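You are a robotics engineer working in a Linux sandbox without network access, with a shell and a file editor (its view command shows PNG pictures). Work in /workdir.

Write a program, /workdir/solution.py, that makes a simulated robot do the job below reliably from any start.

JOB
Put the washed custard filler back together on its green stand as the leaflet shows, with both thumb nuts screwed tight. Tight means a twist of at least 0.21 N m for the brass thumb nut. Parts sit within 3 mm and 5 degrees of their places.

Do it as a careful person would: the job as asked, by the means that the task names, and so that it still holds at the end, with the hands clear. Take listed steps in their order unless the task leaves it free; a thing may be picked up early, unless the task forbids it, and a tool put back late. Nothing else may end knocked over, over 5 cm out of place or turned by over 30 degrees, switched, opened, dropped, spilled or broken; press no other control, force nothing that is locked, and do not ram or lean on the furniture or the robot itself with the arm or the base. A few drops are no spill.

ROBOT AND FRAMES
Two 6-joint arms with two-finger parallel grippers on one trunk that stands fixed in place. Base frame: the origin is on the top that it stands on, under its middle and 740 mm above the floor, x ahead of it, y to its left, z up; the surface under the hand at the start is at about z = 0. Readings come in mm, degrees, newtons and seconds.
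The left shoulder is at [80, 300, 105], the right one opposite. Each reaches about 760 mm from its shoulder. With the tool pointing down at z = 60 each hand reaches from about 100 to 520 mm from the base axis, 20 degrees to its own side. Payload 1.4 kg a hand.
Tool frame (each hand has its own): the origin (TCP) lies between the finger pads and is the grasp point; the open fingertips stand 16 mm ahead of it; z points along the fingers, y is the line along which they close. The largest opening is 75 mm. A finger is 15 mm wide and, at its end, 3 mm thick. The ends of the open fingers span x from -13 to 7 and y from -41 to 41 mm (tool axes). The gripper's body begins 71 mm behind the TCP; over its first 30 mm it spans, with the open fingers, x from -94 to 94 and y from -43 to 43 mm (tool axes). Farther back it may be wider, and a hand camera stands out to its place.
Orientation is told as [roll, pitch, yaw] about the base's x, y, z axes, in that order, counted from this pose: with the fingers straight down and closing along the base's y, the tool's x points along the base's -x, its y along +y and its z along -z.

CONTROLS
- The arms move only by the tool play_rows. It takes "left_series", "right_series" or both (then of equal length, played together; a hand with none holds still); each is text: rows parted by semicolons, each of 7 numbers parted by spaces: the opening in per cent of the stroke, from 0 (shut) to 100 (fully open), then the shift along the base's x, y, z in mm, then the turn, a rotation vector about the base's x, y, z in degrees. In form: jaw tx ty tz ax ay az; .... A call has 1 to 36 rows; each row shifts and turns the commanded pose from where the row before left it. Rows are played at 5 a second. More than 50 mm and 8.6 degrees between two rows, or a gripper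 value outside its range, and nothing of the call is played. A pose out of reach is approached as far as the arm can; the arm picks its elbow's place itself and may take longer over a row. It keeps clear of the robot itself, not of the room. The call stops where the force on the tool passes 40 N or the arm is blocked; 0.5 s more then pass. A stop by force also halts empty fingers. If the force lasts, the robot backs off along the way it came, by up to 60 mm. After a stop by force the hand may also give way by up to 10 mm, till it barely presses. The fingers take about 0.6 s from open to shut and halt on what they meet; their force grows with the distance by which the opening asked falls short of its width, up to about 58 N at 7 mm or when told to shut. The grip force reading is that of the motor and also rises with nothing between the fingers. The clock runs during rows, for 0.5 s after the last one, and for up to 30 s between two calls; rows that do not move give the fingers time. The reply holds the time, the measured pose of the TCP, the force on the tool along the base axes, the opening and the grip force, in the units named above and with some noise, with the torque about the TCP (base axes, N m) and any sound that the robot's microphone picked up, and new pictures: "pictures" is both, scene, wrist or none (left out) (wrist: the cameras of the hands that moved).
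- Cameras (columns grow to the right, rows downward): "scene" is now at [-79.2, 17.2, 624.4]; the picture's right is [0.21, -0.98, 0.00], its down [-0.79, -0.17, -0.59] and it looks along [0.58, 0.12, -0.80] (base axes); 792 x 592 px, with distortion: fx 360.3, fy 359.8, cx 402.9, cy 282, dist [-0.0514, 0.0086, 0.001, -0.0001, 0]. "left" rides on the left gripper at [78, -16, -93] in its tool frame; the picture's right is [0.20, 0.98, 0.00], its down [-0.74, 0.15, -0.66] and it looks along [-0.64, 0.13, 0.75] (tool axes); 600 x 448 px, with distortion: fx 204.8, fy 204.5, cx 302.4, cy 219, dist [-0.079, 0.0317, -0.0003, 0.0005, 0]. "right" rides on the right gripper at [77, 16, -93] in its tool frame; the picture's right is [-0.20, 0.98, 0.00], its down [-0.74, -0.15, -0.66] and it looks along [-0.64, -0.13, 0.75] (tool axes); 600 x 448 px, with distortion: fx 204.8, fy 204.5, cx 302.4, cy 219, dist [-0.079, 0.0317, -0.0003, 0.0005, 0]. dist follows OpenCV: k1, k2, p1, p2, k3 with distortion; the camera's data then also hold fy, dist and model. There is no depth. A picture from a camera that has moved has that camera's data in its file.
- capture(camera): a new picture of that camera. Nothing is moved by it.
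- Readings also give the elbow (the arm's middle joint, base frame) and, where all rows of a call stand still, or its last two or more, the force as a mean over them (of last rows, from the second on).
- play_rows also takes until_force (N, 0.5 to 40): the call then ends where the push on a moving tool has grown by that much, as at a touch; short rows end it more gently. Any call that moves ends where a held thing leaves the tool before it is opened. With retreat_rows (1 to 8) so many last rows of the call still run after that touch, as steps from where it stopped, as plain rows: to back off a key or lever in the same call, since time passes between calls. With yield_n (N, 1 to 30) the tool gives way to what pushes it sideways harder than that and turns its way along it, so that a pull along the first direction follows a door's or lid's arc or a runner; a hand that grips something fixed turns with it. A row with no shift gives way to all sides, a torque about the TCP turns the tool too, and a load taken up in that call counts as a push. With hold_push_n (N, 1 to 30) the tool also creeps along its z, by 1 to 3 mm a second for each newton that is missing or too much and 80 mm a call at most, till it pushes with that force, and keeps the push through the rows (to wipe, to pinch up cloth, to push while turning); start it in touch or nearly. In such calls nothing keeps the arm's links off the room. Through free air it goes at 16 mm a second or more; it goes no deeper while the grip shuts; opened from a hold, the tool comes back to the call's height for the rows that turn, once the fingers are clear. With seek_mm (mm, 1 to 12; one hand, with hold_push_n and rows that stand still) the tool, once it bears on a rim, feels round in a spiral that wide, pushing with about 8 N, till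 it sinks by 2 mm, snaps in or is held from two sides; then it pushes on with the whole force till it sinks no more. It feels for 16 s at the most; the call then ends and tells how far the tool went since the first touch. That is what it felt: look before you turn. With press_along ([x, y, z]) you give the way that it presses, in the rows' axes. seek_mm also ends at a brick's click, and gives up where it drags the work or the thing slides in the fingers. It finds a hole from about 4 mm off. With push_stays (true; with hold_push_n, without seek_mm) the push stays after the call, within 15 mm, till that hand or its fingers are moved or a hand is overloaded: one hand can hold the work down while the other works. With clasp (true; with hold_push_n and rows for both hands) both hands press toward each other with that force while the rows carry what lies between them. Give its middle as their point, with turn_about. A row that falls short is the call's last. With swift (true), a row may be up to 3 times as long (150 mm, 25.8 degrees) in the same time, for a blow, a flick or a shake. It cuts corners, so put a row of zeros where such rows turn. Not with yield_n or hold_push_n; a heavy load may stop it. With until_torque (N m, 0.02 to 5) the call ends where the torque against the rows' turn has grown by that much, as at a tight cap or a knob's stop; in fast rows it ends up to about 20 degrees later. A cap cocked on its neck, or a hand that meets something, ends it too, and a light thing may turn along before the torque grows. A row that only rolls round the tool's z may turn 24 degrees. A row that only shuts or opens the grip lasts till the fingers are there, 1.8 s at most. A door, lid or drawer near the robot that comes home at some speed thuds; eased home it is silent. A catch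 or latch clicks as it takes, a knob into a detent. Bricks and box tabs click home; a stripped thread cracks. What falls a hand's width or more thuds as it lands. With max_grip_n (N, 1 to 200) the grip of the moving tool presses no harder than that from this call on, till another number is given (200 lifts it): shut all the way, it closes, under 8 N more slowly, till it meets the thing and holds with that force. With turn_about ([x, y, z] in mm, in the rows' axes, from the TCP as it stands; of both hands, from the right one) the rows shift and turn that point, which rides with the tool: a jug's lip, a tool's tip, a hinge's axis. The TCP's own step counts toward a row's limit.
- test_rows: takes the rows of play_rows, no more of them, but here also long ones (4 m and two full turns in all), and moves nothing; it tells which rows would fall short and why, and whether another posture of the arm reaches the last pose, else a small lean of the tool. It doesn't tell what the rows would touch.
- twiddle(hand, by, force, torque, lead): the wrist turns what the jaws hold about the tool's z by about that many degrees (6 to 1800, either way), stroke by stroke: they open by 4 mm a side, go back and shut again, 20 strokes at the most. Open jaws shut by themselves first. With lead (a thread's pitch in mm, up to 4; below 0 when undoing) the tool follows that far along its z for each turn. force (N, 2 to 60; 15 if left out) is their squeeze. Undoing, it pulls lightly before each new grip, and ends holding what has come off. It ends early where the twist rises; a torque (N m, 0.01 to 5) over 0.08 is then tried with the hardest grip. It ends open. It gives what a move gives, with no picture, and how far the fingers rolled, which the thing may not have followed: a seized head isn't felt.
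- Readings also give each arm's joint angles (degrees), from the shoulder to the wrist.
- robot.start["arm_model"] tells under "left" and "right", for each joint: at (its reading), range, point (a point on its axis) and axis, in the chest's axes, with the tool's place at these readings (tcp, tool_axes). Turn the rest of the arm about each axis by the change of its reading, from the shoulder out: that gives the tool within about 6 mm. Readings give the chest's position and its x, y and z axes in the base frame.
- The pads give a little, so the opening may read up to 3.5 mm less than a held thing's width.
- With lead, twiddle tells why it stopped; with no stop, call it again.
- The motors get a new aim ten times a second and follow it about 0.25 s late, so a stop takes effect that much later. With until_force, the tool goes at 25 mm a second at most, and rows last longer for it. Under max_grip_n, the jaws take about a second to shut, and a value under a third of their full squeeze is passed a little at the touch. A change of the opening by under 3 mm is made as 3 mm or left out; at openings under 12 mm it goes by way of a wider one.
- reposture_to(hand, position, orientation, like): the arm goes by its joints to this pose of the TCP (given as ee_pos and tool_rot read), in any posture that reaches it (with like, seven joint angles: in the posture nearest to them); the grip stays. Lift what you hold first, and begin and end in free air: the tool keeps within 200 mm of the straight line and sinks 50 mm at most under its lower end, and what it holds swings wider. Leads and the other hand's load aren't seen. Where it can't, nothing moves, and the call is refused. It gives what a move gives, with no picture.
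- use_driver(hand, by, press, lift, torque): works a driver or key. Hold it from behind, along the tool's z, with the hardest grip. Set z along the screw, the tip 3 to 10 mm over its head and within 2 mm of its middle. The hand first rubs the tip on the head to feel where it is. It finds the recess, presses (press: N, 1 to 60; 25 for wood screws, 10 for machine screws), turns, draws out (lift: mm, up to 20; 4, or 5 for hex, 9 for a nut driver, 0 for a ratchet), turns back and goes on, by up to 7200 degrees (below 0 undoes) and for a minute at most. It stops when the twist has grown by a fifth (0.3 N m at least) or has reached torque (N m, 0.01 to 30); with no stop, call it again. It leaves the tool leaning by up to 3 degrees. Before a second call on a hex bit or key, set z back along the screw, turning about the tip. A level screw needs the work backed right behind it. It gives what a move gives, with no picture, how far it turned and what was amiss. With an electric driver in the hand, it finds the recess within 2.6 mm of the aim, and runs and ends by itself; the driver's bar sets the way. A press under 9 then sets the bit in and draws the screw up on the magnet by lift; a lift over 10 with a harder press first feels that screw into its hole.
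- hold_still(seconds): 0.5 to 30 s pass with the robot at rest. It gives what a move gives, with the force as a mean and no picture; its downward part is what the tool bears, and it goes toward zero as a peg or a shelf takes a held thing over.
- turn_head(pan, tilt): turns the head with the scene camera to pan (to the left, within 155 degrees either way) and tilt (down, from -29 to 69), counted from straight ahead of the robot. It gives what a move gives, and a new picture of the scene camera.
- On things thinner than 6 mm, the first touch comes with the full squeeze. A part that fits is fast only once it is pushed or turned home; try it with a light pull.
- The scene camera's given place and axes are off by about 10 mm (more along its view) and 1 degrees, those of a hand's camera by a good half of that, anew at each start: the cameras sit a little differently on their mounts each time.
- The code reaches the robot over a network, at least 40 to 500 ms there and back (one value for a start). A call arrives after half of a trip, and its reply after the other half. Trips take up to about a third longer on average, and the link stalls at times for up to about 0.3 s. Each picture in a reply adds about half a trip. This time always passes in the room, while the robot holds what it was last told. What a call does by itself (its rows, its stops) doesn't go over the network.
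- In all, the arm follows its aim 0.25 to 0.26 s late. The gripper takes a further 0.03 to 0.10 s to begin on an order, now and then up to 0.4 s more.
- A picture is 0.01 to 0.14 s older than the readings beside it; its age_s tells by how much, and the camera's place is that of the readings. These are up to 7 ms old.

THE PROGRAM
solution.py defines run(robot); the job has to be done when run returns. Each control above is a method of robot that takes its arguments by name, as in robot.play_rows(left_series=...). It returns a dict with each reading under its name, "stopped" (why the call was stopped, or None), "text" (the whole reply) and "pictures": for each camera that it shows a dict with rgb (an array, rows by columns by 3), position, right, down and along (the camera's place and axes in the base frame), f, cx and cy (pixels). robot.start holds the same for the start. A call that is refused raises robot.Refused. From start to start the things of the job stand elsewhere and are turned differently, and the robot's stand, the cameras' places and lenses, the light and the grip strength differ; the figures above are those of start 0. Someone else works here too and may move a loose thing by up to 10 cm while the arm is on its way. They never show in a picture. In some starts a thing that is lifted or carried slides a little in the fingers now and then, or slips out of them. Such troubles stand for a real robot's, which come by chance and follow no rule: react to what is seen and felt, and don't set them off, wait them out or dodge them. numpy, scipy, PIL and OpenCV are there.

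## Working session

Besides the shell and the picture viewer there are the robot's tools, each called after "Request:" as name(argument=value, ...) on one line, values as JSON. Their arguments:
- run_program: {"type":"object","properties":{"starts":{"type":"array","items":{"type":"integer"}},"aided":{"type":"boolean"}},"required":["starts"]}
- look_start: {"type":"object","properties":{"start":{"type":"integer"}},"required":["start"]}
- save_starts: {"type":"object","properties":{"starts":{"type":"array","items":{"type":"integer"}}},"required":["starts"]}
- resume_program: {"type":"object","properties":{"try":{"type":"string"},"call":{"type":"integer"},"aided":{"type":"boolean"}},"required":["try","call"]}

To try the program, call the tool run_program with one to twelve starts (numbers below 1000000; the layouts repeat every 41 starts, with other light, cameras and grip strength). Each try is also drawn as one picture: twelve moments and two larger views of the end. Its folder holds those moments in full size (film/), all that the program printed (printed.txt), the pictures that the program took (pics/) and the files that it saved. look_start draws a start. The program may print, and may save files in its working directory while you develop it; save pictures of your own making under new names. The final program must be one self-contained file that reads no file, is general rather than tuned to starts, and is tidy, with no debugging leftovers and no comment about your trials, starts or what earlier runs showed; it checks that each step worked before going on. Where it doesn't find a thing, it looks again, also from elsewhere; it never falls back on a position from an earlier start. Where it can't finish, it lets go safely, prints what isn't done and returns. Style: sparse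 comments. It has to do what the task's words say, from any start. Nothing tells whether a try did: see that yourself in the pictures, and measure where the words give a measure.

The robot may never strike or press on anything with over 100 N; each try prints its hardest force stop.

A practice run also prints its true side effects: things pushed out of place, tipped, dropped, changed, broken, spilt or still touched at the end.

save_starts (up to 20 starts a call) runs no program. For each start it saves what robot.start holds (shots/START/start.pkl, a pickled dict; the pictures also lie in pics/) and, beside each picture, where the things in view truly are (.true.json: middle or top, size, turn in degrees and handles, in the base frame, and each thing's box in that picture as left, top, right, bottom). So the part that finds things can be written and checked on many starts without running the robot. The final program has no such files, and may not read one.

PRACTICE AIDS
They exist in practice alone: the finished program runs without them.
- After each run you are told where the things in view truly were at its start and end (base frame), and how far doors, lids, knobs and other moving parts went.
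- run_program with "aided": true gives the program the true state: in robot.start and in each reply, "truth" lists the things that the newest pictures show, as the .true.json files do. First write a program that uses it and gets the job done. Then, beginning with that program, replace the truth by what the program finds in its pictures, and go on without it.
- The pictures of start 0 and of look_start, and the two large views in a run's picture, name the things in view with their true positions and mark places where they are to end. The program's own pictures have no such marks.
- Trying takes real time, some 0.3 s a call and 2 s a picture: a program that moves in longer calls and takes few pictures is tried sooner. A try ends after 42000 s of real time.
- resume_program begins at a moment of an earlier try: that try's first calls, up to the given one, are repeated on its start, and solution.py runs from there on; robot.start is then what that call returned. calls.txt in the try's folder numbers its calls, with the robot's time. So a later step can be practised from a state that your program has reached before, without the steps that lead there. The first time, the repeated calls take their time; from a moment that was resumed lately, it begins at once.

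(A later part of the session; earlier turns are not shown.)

```bash
cd /workdir && ls && wc -l src/*.py
```

```text
__pycache__
acc.py
all.sh
ba.py
base.py
body.py
build.py
cal.py
cal2.py
crop.py
crop2.py
dbg.py
det.py
det2.py
det2s.py
drift.py
ed.py
fitkin.py
g1.py
g2.py
g3.py
g4.py
g5.py
g6.py
geo.py
grip.pkl
guard_d.pkl
guard_in.pkl
kin.py
last.sh
lib.py
log.sh
mont.py
mv.py
off.py
pics
plays.py
prof.py
prof2.py
prof3.py
prof4.py
py
runs
seat.py
seat_s.py
sfm.py
shots
sim.py
solution.py
src
src_old43
src_old49
src_old50
start0
t1.py
t2.py
t3.py
t4.py
t5.py
tab.py
tr.py
views0.pkl
vis.py
why.py
   166 src/dev.py
   124 src/p1_geo.py
   197 src/p2_shapes.py
   255 src/p3_vision.py
   317 src/p4_rig.py
   324 src/p5_world.py
   262 src/p6_plan.py
   602 src/p7_job.py
     5 src/x0.py
    12 src/x1.py
    45 src/x2.py
  2309 total
```

```bash
cd /workdir && cat src/p1*.py src/p2*.py
```

```text
"""Puts the custard filler together on its stand.

Parts are found by fitting their outlines to the pictures. The stand doubles as the gauge by
which the errors of arms and cameras are learned. Units are mm and degrees throughout.
"""
from collections import namedtuple
from functools import lru_cache
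from itertools import chain, permutations, product

import cv2
import numpy as np
from scipy.spatial import ConvexHull
from scipy.spatial.transform import Rotation

RNG = np.random.default_rng(0)
UP = np.array([0., 0., 1.])


# ---------------------------------------------------------------- poses

def pose(p=(0, 0, 0), R=np.eye(3)):
    M = np.eye(4)
    M[:3, :3], M[:3, 3] = R, p
    return M


def inverse(M):
    return pose(-M[:3, :3].T @ M[:3, 3], M[:3, :3].T)


def apply(M, X):
    return np.asarray(X, float) @ M[:3, :3].T + M[:3, 3]


def about(axis, angle):
    c, s = np.cos(np.radians(angle)), np.sin(np.radians(angle))
    i, j = (axis + 1) % 3, (axis + 2) % 3
    R = np.eye(3)
    R[i, i], R[i, j], R[j, i], R[j, j] = c, -s, s, c
    return R


def turn(vector):
    return Rotation.from_rotvec(vector, degrees=True).as_matrix()


def nudge(M, d):
    """M shifted by d[:3] and turned by d[3:] about its own origin, in the outer axes."""
    return pose(M[:3, 3] + d[:3], turn(d[3:]) @ M[:3, :3])


def offset(A, B):
    """The d for which nudge(B, d) is A."""
    spin = Rotation.from_matrix(A[:3, :3] @ B[:3, :3].T).as_rotvec(degrees=True)
    return np.r_[A[:3, 3] - B[:3, 3], spin]


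def shifted(M, d):
    return pose(M[:3, 3] + d, M[:3, :3])


def heading(v):
    return np.degrees(np.arctan2(v[1], v[0]))


def lean(M):
    return np.degrees(np.arccos(np.clip(M[2, 2], -1, 1)))


def length(v):
    return np.linalg.norm(v, axis=-1)


def spread(*sigmas):
    return np.diag(np.square(np.array(sigmas, float)))


# ---------------------------------------------------------------- kinematics

SIDES = {'left': 1, 'right': -1}
FLIP = np.diag([-1., 1., -1.])
TCP = np.array([-44, 0, -166.3])
FOREARM = np.array([245., 0., 60.])
Q_MIN = np.array([-144., -84., 22., -84., 6., -114.7])
Q_MAX = np.array([169., 114., 171., 84.8, 174., 114.7])


def links(side, q):
    """Poses of upper arm, forearm, wrist and tool."""
    R = about(2, -side * q[0])
    upper = pose([60, 300 * side, 105] + 20 * R[:, 0], R @ about(1, q[1]))
    fore = pose(apply(upper, 264 * UP), R @ about(1, q[1] + q[2] - 90))
    wrist = pose(apply(fore, FOREARM), R @ about(1, q[1] + q[2] + q[3] - 180))
    R = wrist[:3, :3] @ about(0, side * (q[4] - 90)) @ about(2, side * q[5])
    return upper, fore, wrist, pose(apply(wrist, -74 * UP) + R @ TCP, R @ FLIP)


def forward(side, q):
    return links(side, q)[3]


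def wrist_point(side, M):
    """Where the last two joint axes meet, from the top of the arm's base."""
    return M[..., :3, 3] - M[..., :3, :3] @ FLIP @ TCP - [60, 300 * side, 105]


def joints(side, M):
    """Joint angles for tool poses (..., 4, 4); NaN beyond the arm's length."""
    R, w = M[..., :3, :3] @ FLIP, wrist_point(side, M)
    swing = np.arctan2(w[..., 1], w[..., 0])
    c, s = np.cos(swing)[..., None], np.sin(swing)[..., None]
    outward, across = c * R[..., 0, :] + s * R[..., 1, :], c * R[..., 1, :] - s * R[..., 0, :]
    pitch = np.arctan2(outward[..., 2], R[..., 2, 2])
    x = np.hypot(w[..., 0], w[..., 1]) - 20 + 74 * np.sin(pitch)
    z = w[..., 2] + 74 * np.cos(pitch)
    fore = length(FOREARM)
    k = (x * x + z * z - 264 ** 2 - fore ** 2) / (2 * 264 * fore)
    bend = np.arccos(np.where(abs(k) < 1, k, np.nan))
    shoulder = np.arctan2(x, z) - np.arctan2(fore * np.sin(bend), 264 + fore * np.cos(bend))
    elbow = bend + np.arctan2(FOREARM[2], FOREARM[0])
    return np.degrees(np.stack([
        -side * swing, shoulder, elbow, pitch + np.pi - shoulder - elbow,
        np.pi / 2 - side * np.arcsin(np.clip(across[..., 2], -1, 1)),
        side * np.arctan2(across[..., 0], across[..., 1])], -1))


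# ---------------------------------------------------------------- shapes

def ring(r, z, y=0):
    a = np.linspace(0, 2 * np.pi, int(np.clip(2 * r, 10, 32)), endpoint=False)
    return np.c_[r * np.cos(a), y + r * np.sin(a), z + 0 * a, -np.sin(a), np.cos(a), 0 * a]


def line(a, b, step=7):
    a, d = np.array(a, float), np.subtract(b, a)
    n = int(np.clip(length(d) / step, 1, 40))
    return np.c_[a + np.outer((np.arange(n) + .5) / n, d), np.tile(d / length(d), (n, 1))]


def border(half_x, half_y, z, corner=3):
    x, y = half_x - corner, half_y - corner
    return [line([s * half_x, -y, z], [s * half_x, y, z]) for s in (-1, 1)] + \
           [line([-x, s * half_y, z], [x, s * half_y, z], 4) for s in (-1, 1)]


def box(xs, ys, zs):
    return np.array(list(product(xs, ys, zs)), float)


def turned(profile, y=0):
    return [(*a, *b, y) for a, b in zip(profile, profile[1:]) if b[1] > a[1]]


def skin(corners, step):
    """Points spread over the convex hull of the corners."""
    points = []
    for a, b, c in corners[ConvexHull(corners).simplices]:
        n = int(length(np.array([a - b, b - c, c - a])).max() / step * 2) + 1
        i, j = np.triu_indices(n + 1)
        points.append(a + np.outer(i, b - a) / n + np.outer(n - j, c - a) / n)
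    points = np.vstack(points)
    first = np.unique(np.round(points / step), axis=0, return_index=True)[1]
    return np.vstack([corners, points[first]])


class Shape:
    """Upright cones (r0, z0, r1, z1, y) and convex hulls, with the edges that a camera sees
    and the marks that it sees only on a face turned to it."""

    def __init__(self, cones=(), hulls=(), edges=(), colour=None, painted=None, marks=(), clear=False, step=8):
        self.cones = np.array(cones, float).reshape(-1, 5)
        self.planes = [np.unique(ConvexHull(h).equations.round(6), axis=0) for h in hulls]
        self.edges, self.marks = (np.vstack([np.zeros((0, 6)), *curves]) for curves in (edges, marks))
        self.colour, self.painted, self.clear = colour, painted or self, clear
        rims = [np.vstack([ring(r0, z0, y), ring(r1, z1, y)])[:, :3] for r0, z0, r1, z1, y in cones]
        self.pieces, self.step = [*rims, *hulls], step
        self.corners = np.vstack(self.pieces)
        self.low, self.high = self.corners.min(0), self.corners.max(0)
        self.centre, self.radius = (self.low + self.high) / 2, length(self.high - self.low) / 2
        self.probes = RNG.uniform(self.low - 9, self.high + 9, (260, 3))

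    @lru_cache(maxsize=None)
    def surface(self):
        return np.vstack([skin(piece, self.step) for piece in self.pieces])

    def gap(self, X):
        gaps = [(X @ p[:, :3].T + p[:, 3]).max(1) for p in self.planes]
        for r0, z0, r1, z1, y in self.cones:
            out = np.hypot(X[:, 0], X[:, 1] - y) - np.interp(X[:, 2], (z0, z1), (r0, r1))
            over = np.maximum(z0 - X[:, 2], X[:, 2] - z1)
            gaps.append(np.where((out > 0) & (over > 0), np.hypot(out, over), np.maximum(out, over)))
        return np.min(gaps, 0)

    def hides(self, X, eye, margin=-.15):
        D = eye - X + 1e-7
        hit = np.zeros(len(X), bool)
        for p in self.planes:
            rate = D @ p[:, :3].T
            t = (margin - X @ p[:, :3].T - p[:, 3]) / rate
            hit |= np.where(rate < 0, t, 0).max(1).clip(0) < np.where(rate > 0, t, 1).min(1).clip(None, 1)
        if len(self.cones):
            r0, z0, r1, z1, y = self.cones.T[:, :, None]
            ends = (z0 - margin - X[:, 2]) / D[:, 2], (z1 + margin - X[:, 2]) / D[:, 2]
            near, far = np.minimum(*ends).clip(0), np.maximum(*ends).clip(None, 1)
            slope, x, y = (r1 - r0) / (z1 - z0), X[:, 0], X[:, 1] - y
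            r, dr = r0 + margin + slope * (X[:, 2] - z0), slope * D[:, 2]
            a, b = D[:, 0] ** 2 + D[:, 1] ** 2 - dr ** 2, x * D[:, 0] + y * D[:, 1] - r * dr
            t = np.array([near, far, np.clip(-b / a.clip(1e-9), near, far)])
            hit |= ((near < far) & (((a * t + 2 * b) * t).min(0) + x * x + y * y < r * r)).any(0)
        return hit

    def outline(self, eye):
        """Points and directions of the edges and silhouettes that can be seen from eye."""
        rays = eye - self.marks[:, :3]
        curves = [self.edges, self.marks[abs(rays[:, 2]) > .35 * length(rays)]]
        for r0, z0, r1, z1, y in self.cones:
            e = eye - [0, y, 0]
            c = (r0 + (r1 - r0) * (e[2] - z0) / (z1 - z0)) / np.hypot(*e[:2])
            if abs(c) < .9 and z1 - z0 > 3:
                for a in np.arctan2(e[1], e[0]) + np.arccos(c) * np.array([-1, 1]):
                    d = np.array([np.cos(a), np.sin(a), 0])
                    curves.append(line(d * r0 + [0, y, z0], d * r1 + [0, y, z1], 3))
        curves = np.vstack(curves)
        return curves if self.clear else curves[~self.hides(curves[:, :3], eye)]


def lathe(profile, rings=(), **more):
    return Shape(turned(profile), edges=[ring(*p) for p in rings], **more)


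def strip(half_x, half_y, height, holes, colour, corner=3):
    edges = [edge for z in (0, height) for edge in border(half_x, half_y, z, corner) + [ring(r, z, y) for r, y in holes]]
    return Shape(hulls=[box((-half_x, half_x), (-half_y, half_y), (0, height))], edges=edges, colour=colour)


STATIONS, STUDS = (-76, 0, 76), (-122, 122)
SHELF, BARREL_TOP, CLAMPED, STUD_TOP = 80, 146, 152, 168
FOOT, BOARD = box((-55, 55), (-140, 140), (0, 8)), box((-27, 27), (-136, 136), (66, SHELF))
STAND = Shape(
    [c for y in STUDS for c in turned([(9, 8), (9, 66), (4, 66), (4, 167), (3, STUD_TOP)], y)],
    [FOOT, BOARD],
    border(55, 140, 0, 14) + border(55, 140, 8, 14) + border(27, 136, 66) + border(27, 136, SHELF)
    + [ring(11.5, SHELF, y) for y in STATIONS] + [ring(3, STUD_TOP, y) for y in STUDS],
    'green', Shape(hulls=[FOOT]))
STUD_HOLES = [(4.4, y) for y in STUDS]
PISTON_HEAD = [(14, 0), (16, 4), (16, 13), (6, 13), (6, 33.4), (21, 33.4), (21, 42.5)]
SHAPES = {
    'gasket': strip(26, 136, 4, [(11.9, y) for y in STATIONS] + STUD_HOLES, 'blue'),
    'plate': strip(26, 136, 6, [(16.5, y) for y in STATIONS] + STUD_HOLES, 'steel'),
    'bar': strip(14, 100, 18, [(4.8, y) for y in STATIONS], 'walnut', 8),
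    'nozzle': lathe([(6, 0), (11.5, 16), (11.5, 36), (16, 36), (16, 48), (14.3, 51)],
                    [(6, 0), (16, 36), (14.3, 51)], colour='white',
                    marks=[ring(14.3, 51), *[ring(5.9, 51)] * 3, *[ring(3.7, 0)] * 4]),
    'valve': lathe([(2, 0), (3.6, 3.3), (3.6, 21.7), (8.8, 21.7), (8.8, 32.6), (7, 34.8)],
                   [(2, 0), (8.8, 21.7), (8.8, 32.6), (7, 34.8)], colour='red'),
    'barrel': lathe([(21.5, 0), (21.5, 62)], [(21.5, 0), (21.5, 62), (17.8, 62)], colour='amber'),
    'nut': lathe([(8.8, 0), (8.8, 5), (14, 5), (14, 17)], [(8.8, 0), (14, 5), (14, 17), (4.2, 17), (4.2, 17)],
                 colour='brass'),
    'piston': lathe(PISTON_HEAD + [(8, 42.5), (8, 69.5), (4.2, 69.5), (4.2, 84), (2.2, 87)],
                    [(14, 0), (16, 13), (21, 33.4), (21, 42.5), (8, 42.5), (8, 69.5)],
                    colour='black', painted=lathe(PISTON_HEAD)),
    'rack': strip(55.5, 100, 46, [], 'beech'),
}
PLATED_STAND = Shape(STAND.cones, [FOOT, BOARD, box((-26, 26), (-136, 136), (BARREL_TOP, CLAMPED))],
                     [STAND.edges, SHAPES['plate'].edges + np.r_[BARREL_TOP * UP, 0, 0, 0]], 'green', STAND.painted)

# Each row: which finger (0 is the body), then both ends of an edge of the right gripper.
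GRIPPER_EDGES = np.array([
    (-1, 8.3, -1.0, 9.7, 8.2, -4.3, -8.7), (-1, 7.7, -5.2, -12.4, 6.7, -23.5, -53.1),
    (-1, -7.7, 0.8, 10.5, -51.1, -2.1, -36.6), (-1, 3.7, -0.1, 15.1, -4.7, -0.1, 14.9),
    (1, 1.5, 0, 14.4, -12.6, 0.1, 4.6), (1, -17.4, 0.2, -1.7, -50.1, 2.5, -36.6),
    (1, 8.3, 2.5, 9.4, 7.9, 6.6, -12.6), (1, 6.9, 8.1, -15.5, 3.6, 27.3, -54.3),
    (1, 6.3, 25.2, -55.8, 6.4, 25.2, -62.3), (-1, 6.6, -22.5, -57, 7.3, -21.7, -70.4),
    (0, -10.2, 4.1, -66.7, -12.2, 27.8, -66.2), (0, -7.2, -41.4, -82.9, -7.2, -41.5, -86.9),
    (0, -8.1, 36, -81.4, -9.8, 36.4, -84.9)])
# Sections of a finger: z, its x range, its thickness.
FINGER = [(15.5, (-6, 6), 2.5), (9, (-10, 8.3), 3), (-11, (-26, 8.3), 7), (-55, (-68, 8), 27), (-72, (-90, 8), 27)]
PAD = np.array([0., 0., 9.])
MOUNTS = {1: pose([76.5, -16.4, -94.4], turn([-34.36, -27.94, 74.7])),
          -1: pose([77.9, 15.8, -94.0], turn([-29.5, -36.23, 96.82]))}


@lru_cache(maxsize=None)
def fingers(opening):
    sections = [[box(xs, (s * opening / 2, s * (opening / 2 + thick)), [z]) for z, xs, thick in FINGER]
                for s in (-1, 1)]
    return Shape(hulls=[np.vstack(part) for f in sections for part in (f[:3], f[2:])], step=7)


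@lru_cache(maxsize=None)
def palm(side):
    barrel = np.vstack([ring(30, -90)[::3, :3], ring(30, -190)[::3, :3]]) - [44, 0, 0]
    return Shape(hulls=[box((-94, 8), (-43, 43), (-90, -66)), barrel], step=10)


@lru_cache(maxsize=None)
def camera(side):
    body = apply(MOUNTS[side], box((-15, 15), (-15, 15), (-28, 2)))
    return Shape(hulls=[body, np.vstack([body[0::2] / 2 + body.mean(0) / 2, box([-16], (-8, 8), (-150, -100))])])


def gripper_edges(side, opening):
    shift = np.outer(GRIPPER_EDGES[:, 0], [0, opening / 2, 0])
    ends = [(GRIPPER_EDGES[:, k:k + 3] + shift) * [1, -side, 1] for k in (1, 4)]
    return Shape(hulls=[np.vstack(ends)], edges=[line(a, b, 2.5) for a, b in zip(*ends)], clear=True)


LINKS = [Shape(hulls=[box((-34, 34), (-36, 36), (-30, 230)), box((-42, 42), (-48, 48), (190, 305))], step=22),
         Shape(hulls=[box((-35, 75), (-45, 45), (-35, 98)), box((60, 275), (-32, 32), (28, 92))], step=22),
         Shape(hulls=[box((-36, 36), (-36, 36), (-105, 30))], step=16)]
PEDESTAL = Shape([(44, 0, 44, 50, 0), (52, 50, 52, 135, 0)], [box((-38, 38), (-102, 102), (0, 12))])
MAST = Shape([(46, 0, 46, 25, 0)], [np.vstack([box((-25, 25), (-25, 25), [0]), box((-130, -60), (-30, 30), [560])])])
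RAILS = Shape(hulls=[box((-125, 100), (y - 10, y + 10), (0, 16)) for y in (-38, 38)], colour='beech', edges=[
    line([-125, y, 16], [100, y, 16]) for y in (-48, -28, 28, 48)] + [
    line([x, y - 9, 16], [x, y + 9, 16], 3) for x in (-125, 100) for y in (-38, 38)])
LEAFLET = Shape(
    hulls=[np.vstack([box((0, 190), (-212, 212), [0]), box((152, 162), (-212, 212), [264])])], clear=True,
    edges=[line([x, -208, z], [x, 208, z]) for x, z in ((0, 0), (152, 264))]
    + [line([0, y, 0], [152, y, 264]) for y in (-212, 212)])
WALL = Shape(hulls=[box((-500, 500), (0, 60), (0, 700))])
DOT = Shape(hulls=[box((-1, 1), (-1, 1), (-1, 1))])
```

```bash
cd /workdir && cat src/p3*.py
```

```text
# ---------------------------------------------------------------- vision

# log red/green, log blue/green and log brightness against the table: middle, then half width.
COLOURS = {
    'green': ((-.47, -.15, -1.15), (.26, .17, .8)), 'blue': ((-.6, .58, -.7), (.35, .33, .8)),
    'red': ((1.15, -.25, -1.5), (.6, .35, 1.)), 'walnut': ((.43, -.42, -1.1), (.15, .2, .6)),
    'beech': ((.26, -.39, -.55), (.11, .15, .55)), 'brass': ((.38, -.85, -1.15), (.28, .4, .85)),
    'amber': ((.2, -.48, -.45), (.15, .38, .55)), 'steel': ((.05, -.11, -.55), (.07, .075, .45)),
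    'black': ((0, 0, -2.3), (.25, .25, 1.05)),
}


def blur(image, sigma):
    return cv2.GaussianBlur(image, (0, 0), sigma)


def sample(image, u):
    u = u.astype(np.float32)
    return cv2.remap(image, u[..., 0], u[..., 1], cv2.INTER_LINEAR, borderMode=cv2.BORDER_REPLICATE)


class View:
    """A picture, the camera's pose, and the bodies (shape, pose) that may hide things in it."""

    def __init__(self, picture, M, bodies=()):
        self.pose, self.bodies = M, list(bodies)
        self.focal = np.array([picture['f'], picture['fy']])
        self.middle = np.array([picture['cx'], picture['cy']])
        self.lens = np.array(picture['dist'], float)
        self.image = blur(np.asarray(picture['rgb'])[..., :3].astype(np.float32), .6)
        self.maps, self.blurred = {}, False

    def project(self, X):
        c = apply(inverse(self.pose), X)
        p = c[..., :2] / c[..., 2:].clip(1e-3)
        x, y = p[..., 0], p[..., 1]
        r = np.minimum(x * x + y * y, 5)
        k1, k2, p1, p2, k3 = self.lens
        g = 1 + r * (k1 + r * (k2 + r * k3))
        bent = x * g + 2 * p1 * x * y + p2 * (r + 2 * x * x), y * g + p1 * (r + 2 * y * y) + 2 * p2 * x * y
        return np.stack(bent, -1) * self.focal + self.middle

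    def frames(self, X, border=5):
        u = self.project(X)
        return ((u > border) & (u < np.array(self.image.shape[1::-1]) - 1 - border)).all(-1)

    def shows(self, X):
        ok, eye = self.frames(X), self.pose[:3, 3]
        centres = np.reshape([apply(M, shape.centre) - eye for shape, M in self.bodies], (-1, 3))
        along = ((X - eye) @ centres.T / length(X - eye)[:, None]).clip(0)
        near = length(centres) ** 2 - along ** 2 < np.square([shape.radius + 1 for shape, _ in self.bodies])
        for (shape, M), passing in zip(self.bodies, near.T):
            passing = passing & ok
            if passing.any():
                local = inverse(M)
                ok[passing] = ~shape.hides(apply(local, X[passing]), apply(local, eye), .6)
        return ok

    def normals(self, X, D):
        u = self.project(X)
        t = self.project(X + .05 * D) - u
        return u, t[:, ::-1] * [1, -1] / (length(t)[:, None] + 1e-9)

    def cached(self, key, make):
        if key not in self.maps:
            self.maps[key] = make()
        return self.maps[key]

    def tones(self):
        L = np.log(self.image + 6)
        some = L[::4, ::4].reshape(-1, 3)
        bright = some[(np.ptp(some, axis=1) < .25) & (some[:, 1] >= np.percentile(some[:, 1], 60))]
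        L -= np.median(bright if len(bright) > 50 else some, 0)
        return np.dstack([L[..., 0] - L[..., 1], L[..., 2] - L[..., 1], L[..., 1]])

    def likeness(self, colour):
        tones = self.cached('tones', self.tones)
        if colour == 'pale':
            return np.float32((length(blur(tones, 1)[..., :2]) < .13) & (tones[..., 2] > -1.1))
        if colour == 'white':
            pale, size = self.likeness('pale'), (41, 41) if self.blurred else (151, 151)
            around = cv2.blur(pale * tones[..., 2], size) / (cv2.blur(pale, size) + 1e-3)
            return np.float32(pale * ((tones[..., 2] - around) / .15).clip(0, 1))
        middle, width = np.float32(COLOURS[colour])
        return 1 / (1 + np.square((tones - middle) / width).sum(2) ** 3)

    def relief(self):
        """Sharp shading within white areas, which the table's soft veins lack."""
        L = blur(self.cached('tones', self.tones)[..., 2], .8)
        steep = (cv2.Sobel(L, -1, 1, 0) ** 2 + cv2.Sobel(L, -1, 0, 1) ** 2) / .2 ** 2
        return blur(np.float32(cv2.erode(self.likeness('pale'), np.ones((5, 5))) * steep / (steep + 1)), 1.5)

    def tint(self, colour, sigma):
        return self.cached((colour, sigma), lambda: blur(self.cached(colour, lambda: self.likeness(colour)), sigma))

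    def directions(self):
        """Edge direction as a doubled angle, of length near 1 on a clear edge."""
        L = np.log(self.image + 25)
        gx, gy = cv2.Sobel(L, -1, 1, 0) / 8, cv2.Sobel(L, -1, 0, 1) / 8
        xx, yy, xy = (gx * gx).sum(2), (gy * gy).sum(2), (gx * gy).sum(2)
        return np.dstack([xx - yy, 2 * xy]) / (xx + yy + .02 ** 2)[..., None]

    def grain(self, sigma):
        return self.cached(sigma, lambda: blur(self.cached('directions', self.directions), sigma))

    def nearest_edges(self, u, n, reach):
        """Signed distance along n to the edge nearest each pixel u, and a weight for it."""
        t = np.arange(-reach - 1, reach + 1.01, .5)
        across = u[:, None] + t[:, None] * n[:, None]
        along = (n[:, ::-1] * [1, -1])[:, None]
        profile = sum(sample(self.image, across + k * along) for k in (-1, 0, 1)) / 3
        slope = length(profile[:, 2:] - profile[:, :-2])
        a, b, c = slope[:, :-2], slope[:, 1:-1], slope[:, 2:]
        at = t[2:-2] + .25 * (a - c) / np.minimum(a - 2 * b + c, -1e-6)
        weight = ((b >= a) & (b > c)) * b * b / (b * b + 60)
        best = np.arange(len(u)), (weight * np.exp(-(t[2:-2] / reach) ** 2)).argmax(1)
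        return np.where(weight[best] > 0, at[best], 0), weight[best]


def visible_edges(view, shape, M):
    curves = shape.outline(apply(inverse(M), view.pose[:3, 3]))
    X, D = apply(M, curves[:, :3]), curves[:, 3:] @ M[:3, :3].T
    seen = view.shows(X)
    return X[seen], D[seen], seen.mean() if len(seen) else 0.


def colour_probes(view, shape, M):
    """Points that should show the shape's colour, and points around them that should not."""
    eye, P = apply(inverse(M), view.pose[:3, 3]), shape.painted.probes
    inside = shape.painted.hides(2 * P - eye, eye)
    usable = view.shows(apply(M, P))
    if shape.painted is not shape:
        usable &= ~shape.hides(P + 25 * (eye - P) / length(eye - P)[:, None], eye)
    return apply(M, P[usable & inside]), apply(M, P[usable & ~inside])


def rate(view, shape, M, nudges=np.zeros((1, 6)), sigma=.5):
    """For each nudge of M: how well the edges match, how well the colour does, and the share in sight."""
    turns = turn(nudges[:, 3:]).transpose(0, 2, 1)

    def pixels(X):
        return view.project((X - M[:3, 3]) @ turns + M[:3, 3] + nudges[:, None, :3])

    X, D, share = visible_edges(view, shape, M)
    edge, colour = np.zeros((2, len(nudges)))
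    if len(X) < 6:
        return edge, colour, 0.
    skip = len(X) // 160 + 1 if len(nudges) > 1 else 1
    X, n = X[::skip], view.normals(X[::skip], D[::skip])[1]
    doubled = np.c_[n[:, 0] ** 2 - n[:, 1] ** 2, 2 * n[:, 0] * n[:, 1]]
    edge = (sample(view.grain(sigma), pixels(X)) * doubled).sum(2).mean(1)
    if not len(shape.cones):
        # A flat part seen edge-on would match any pair of lines.
        eye = apply(inverse(M), view.pose[:3, 3]) - shape.centre
        edge *= min(1, .65 + abs(eye[2]) / length(eye[::2]))
    if shape.colour:
        for points, sign in zip(colour_probes(view, shape, M), (1, -.6)):
            if len(points):
                colour += sign * sample(view.tint(shape.colour, sigma), pixels(points)).mean(1)
    return edge, colour, share


def search(views, shape, M, cov, count=400, rounds=4):
    """The best matching pose near M, by narrowing rounds of random tries."""
    start, loose = M, np.linalg.inv(cov)
    scale = max(view.focal[0] / length(view.pose[:3, 3] - M[:3, 3]) for view in views)
    for _ in range(rounds):
        blurred = scale * (np.sqrt(np.trace(cov[:3, :3])) + np.radians(np.sqrt(cov[5, 5])) * shape.radius / 2) / 5
        sigma = min((.5, 1, 2, 4), key=lambda s: abs(np.log(s / blurred)))
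        nudges = RNG.multivariate_normal(np.zeros(6), cov, count)
        nudges[0] = 0
        away = nudges + offset(M, start)
        score = -.002 * (away @ loose * away).sum(1)
        rated = [rate(view, shape, M, nudges, sigma) for view in views]
        total = sum(share for _, _, share in rated) + 1e-6
        score += sum((edge + .6 * colour) * share for edge, colour, share in rated) / total
        best = nudges[np.argsort(-score)[:max(6, count // 40)]]
        M, cov = nudge(M, (best[0] + best.mean(0)) / 2), np.cov(best.T) + cov / 12
    return M


def fit(views, shape, M, prior, cov, reaches=(4, 3, 2, 2)):
    """Refines M on the edges, given a prior pose; also returns what the pictures alone tell of it."""
    loose, known = np.linalg.inv(cov), np.zeros((6, 6))
    for reach in reaches:
        rows = [np.zeros((0, 8))]
        for view in views:
            X, D, _ = visible_edges(view, shape, M)
            if len(X):
                u, n = view.normals(X, D)
                slope = np.stack([((view.project(X + .01 * e) - u) * n).sum(1) for e in np.eye(3)], 1) / .01
                rows.append(np.c_[slope, np.radians(np.cross(X - M[:3, 3], slope)),
                                  np.transpose(view.nearest_edges(u, n, reach))])
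        rows = np.vstack(rows)
        J, miss, weight = rows[:, :6], rows[:, 6], rows[:, 7]
        d = np.zeros(6)
        for width in reach * np.array([1, .5, .3, .25, .25]):
            w = weight / (1 + ((miss - J @ d) / width) ** 2) / .8 ** 2
            known = J.T @ (J * w[:, None])
            d = np.linalg.solve(known + loose, J.T @ (w * miss) + loose @ offset(prior, M))
        M = nudge(M, d)
    return M, known


def quality(views, shape, M):
    """Edge match, colour match, and the greatest share in sight."""
    rated = np.array([[*np.ravel(r[:2]), r[2]] for r in (rate(view, shape, M) for view in views)])
    weight = rated[:, 2] ** 2 + 1e-9
    return (*(weight @ rated[:, :2] / weight.sum()), rated[:, 2].max())


def merit(view, shape, M, sigma=.5):
    edge, colour, share = rate(view, shape, M, sigma=sigma)
    return (edge[0] + .6 * colour[0]) * min(1, share / .3)


def slid(view, shape, M):
    """The best place for a strip along its own line, which its long edges leave open."""
    places = [M @ pose([0, y, 0]) for y in range(-84, 85, 6)]
    return max(places, key=lambda place: merit(view, shape, place, 1))


def locate(views, shape, M, cov, **effort):
    return fit(views, shape, search(views, shape, M, cov, **effort), M, cov)[0]


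def patches(view, colour, height, size, count):
    """Places (x, y, yaw) where an oblong of this colour and size may lie at this height."""
    long = size[1] > 60
    cell = 4 if long else 3
    x, y = np.mgrid[-60:760:cell, -700:860:cell].astype(float)
    grid = np.dstack([x, y, 0 * x + height])
    u, distance = view.project(grid), length(grid - view.pose[:3, 3])
    seen = view.frames(grid) & (distance < (3.6 if long or view.blurred else 2.1) * view.focal[0])
    top = np.float32(sample(view.tint('pale' if colour == 'white' else colour, 1), u) * seen)
    yaws, heat = np.arange(0, 180, 6) if long else np.zeros(1), []
    if colour == 'white':
        bright = blur(sample(view.cached('tones', view.tones)[..., 2], u).clip(-1, .3), 3)
        heat = [10 * blur(sample(view.relief(), u), 3) * blur(top, 3) ** 3 * np.exp(2 * bright)
                * np.sqrt(view.focal[0] / distance)]
    else:
        n = int(np.hypot(*size) / 2 / cell) + 5
        square = np.dstack([*np.mgrid[-n:n + 1, -n:n + 1] * cell, np.zeros((2 * n + 1,) * 2)])
        for yaw in yaws:
            out = (abs(square @ about(2, yaw))[..., :2] - np.divide(size, 2)).max(2)
            core, rim = out <= 0, (out > 3) & (out < 15)
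            heat.append(cv2.filter2D(top, -1, np.float32(core / core.sum() - .8 * rim / rim.sum())))
    best, heat = np.argmax(heat, 0), np.float32(np.max(heat, 0))
    peaks = (heat >= cv2.dilate(heat, np.ones((11, 11)))) & (heat > .1)
    if not long:
        peaks[peaks] = view.shows(grid[peaks])
    order = np.argsort(-heat[peaks])[:count]
    return np.c_[x[peaks], y[peaks], yaws[best[peaks]]][order]
```

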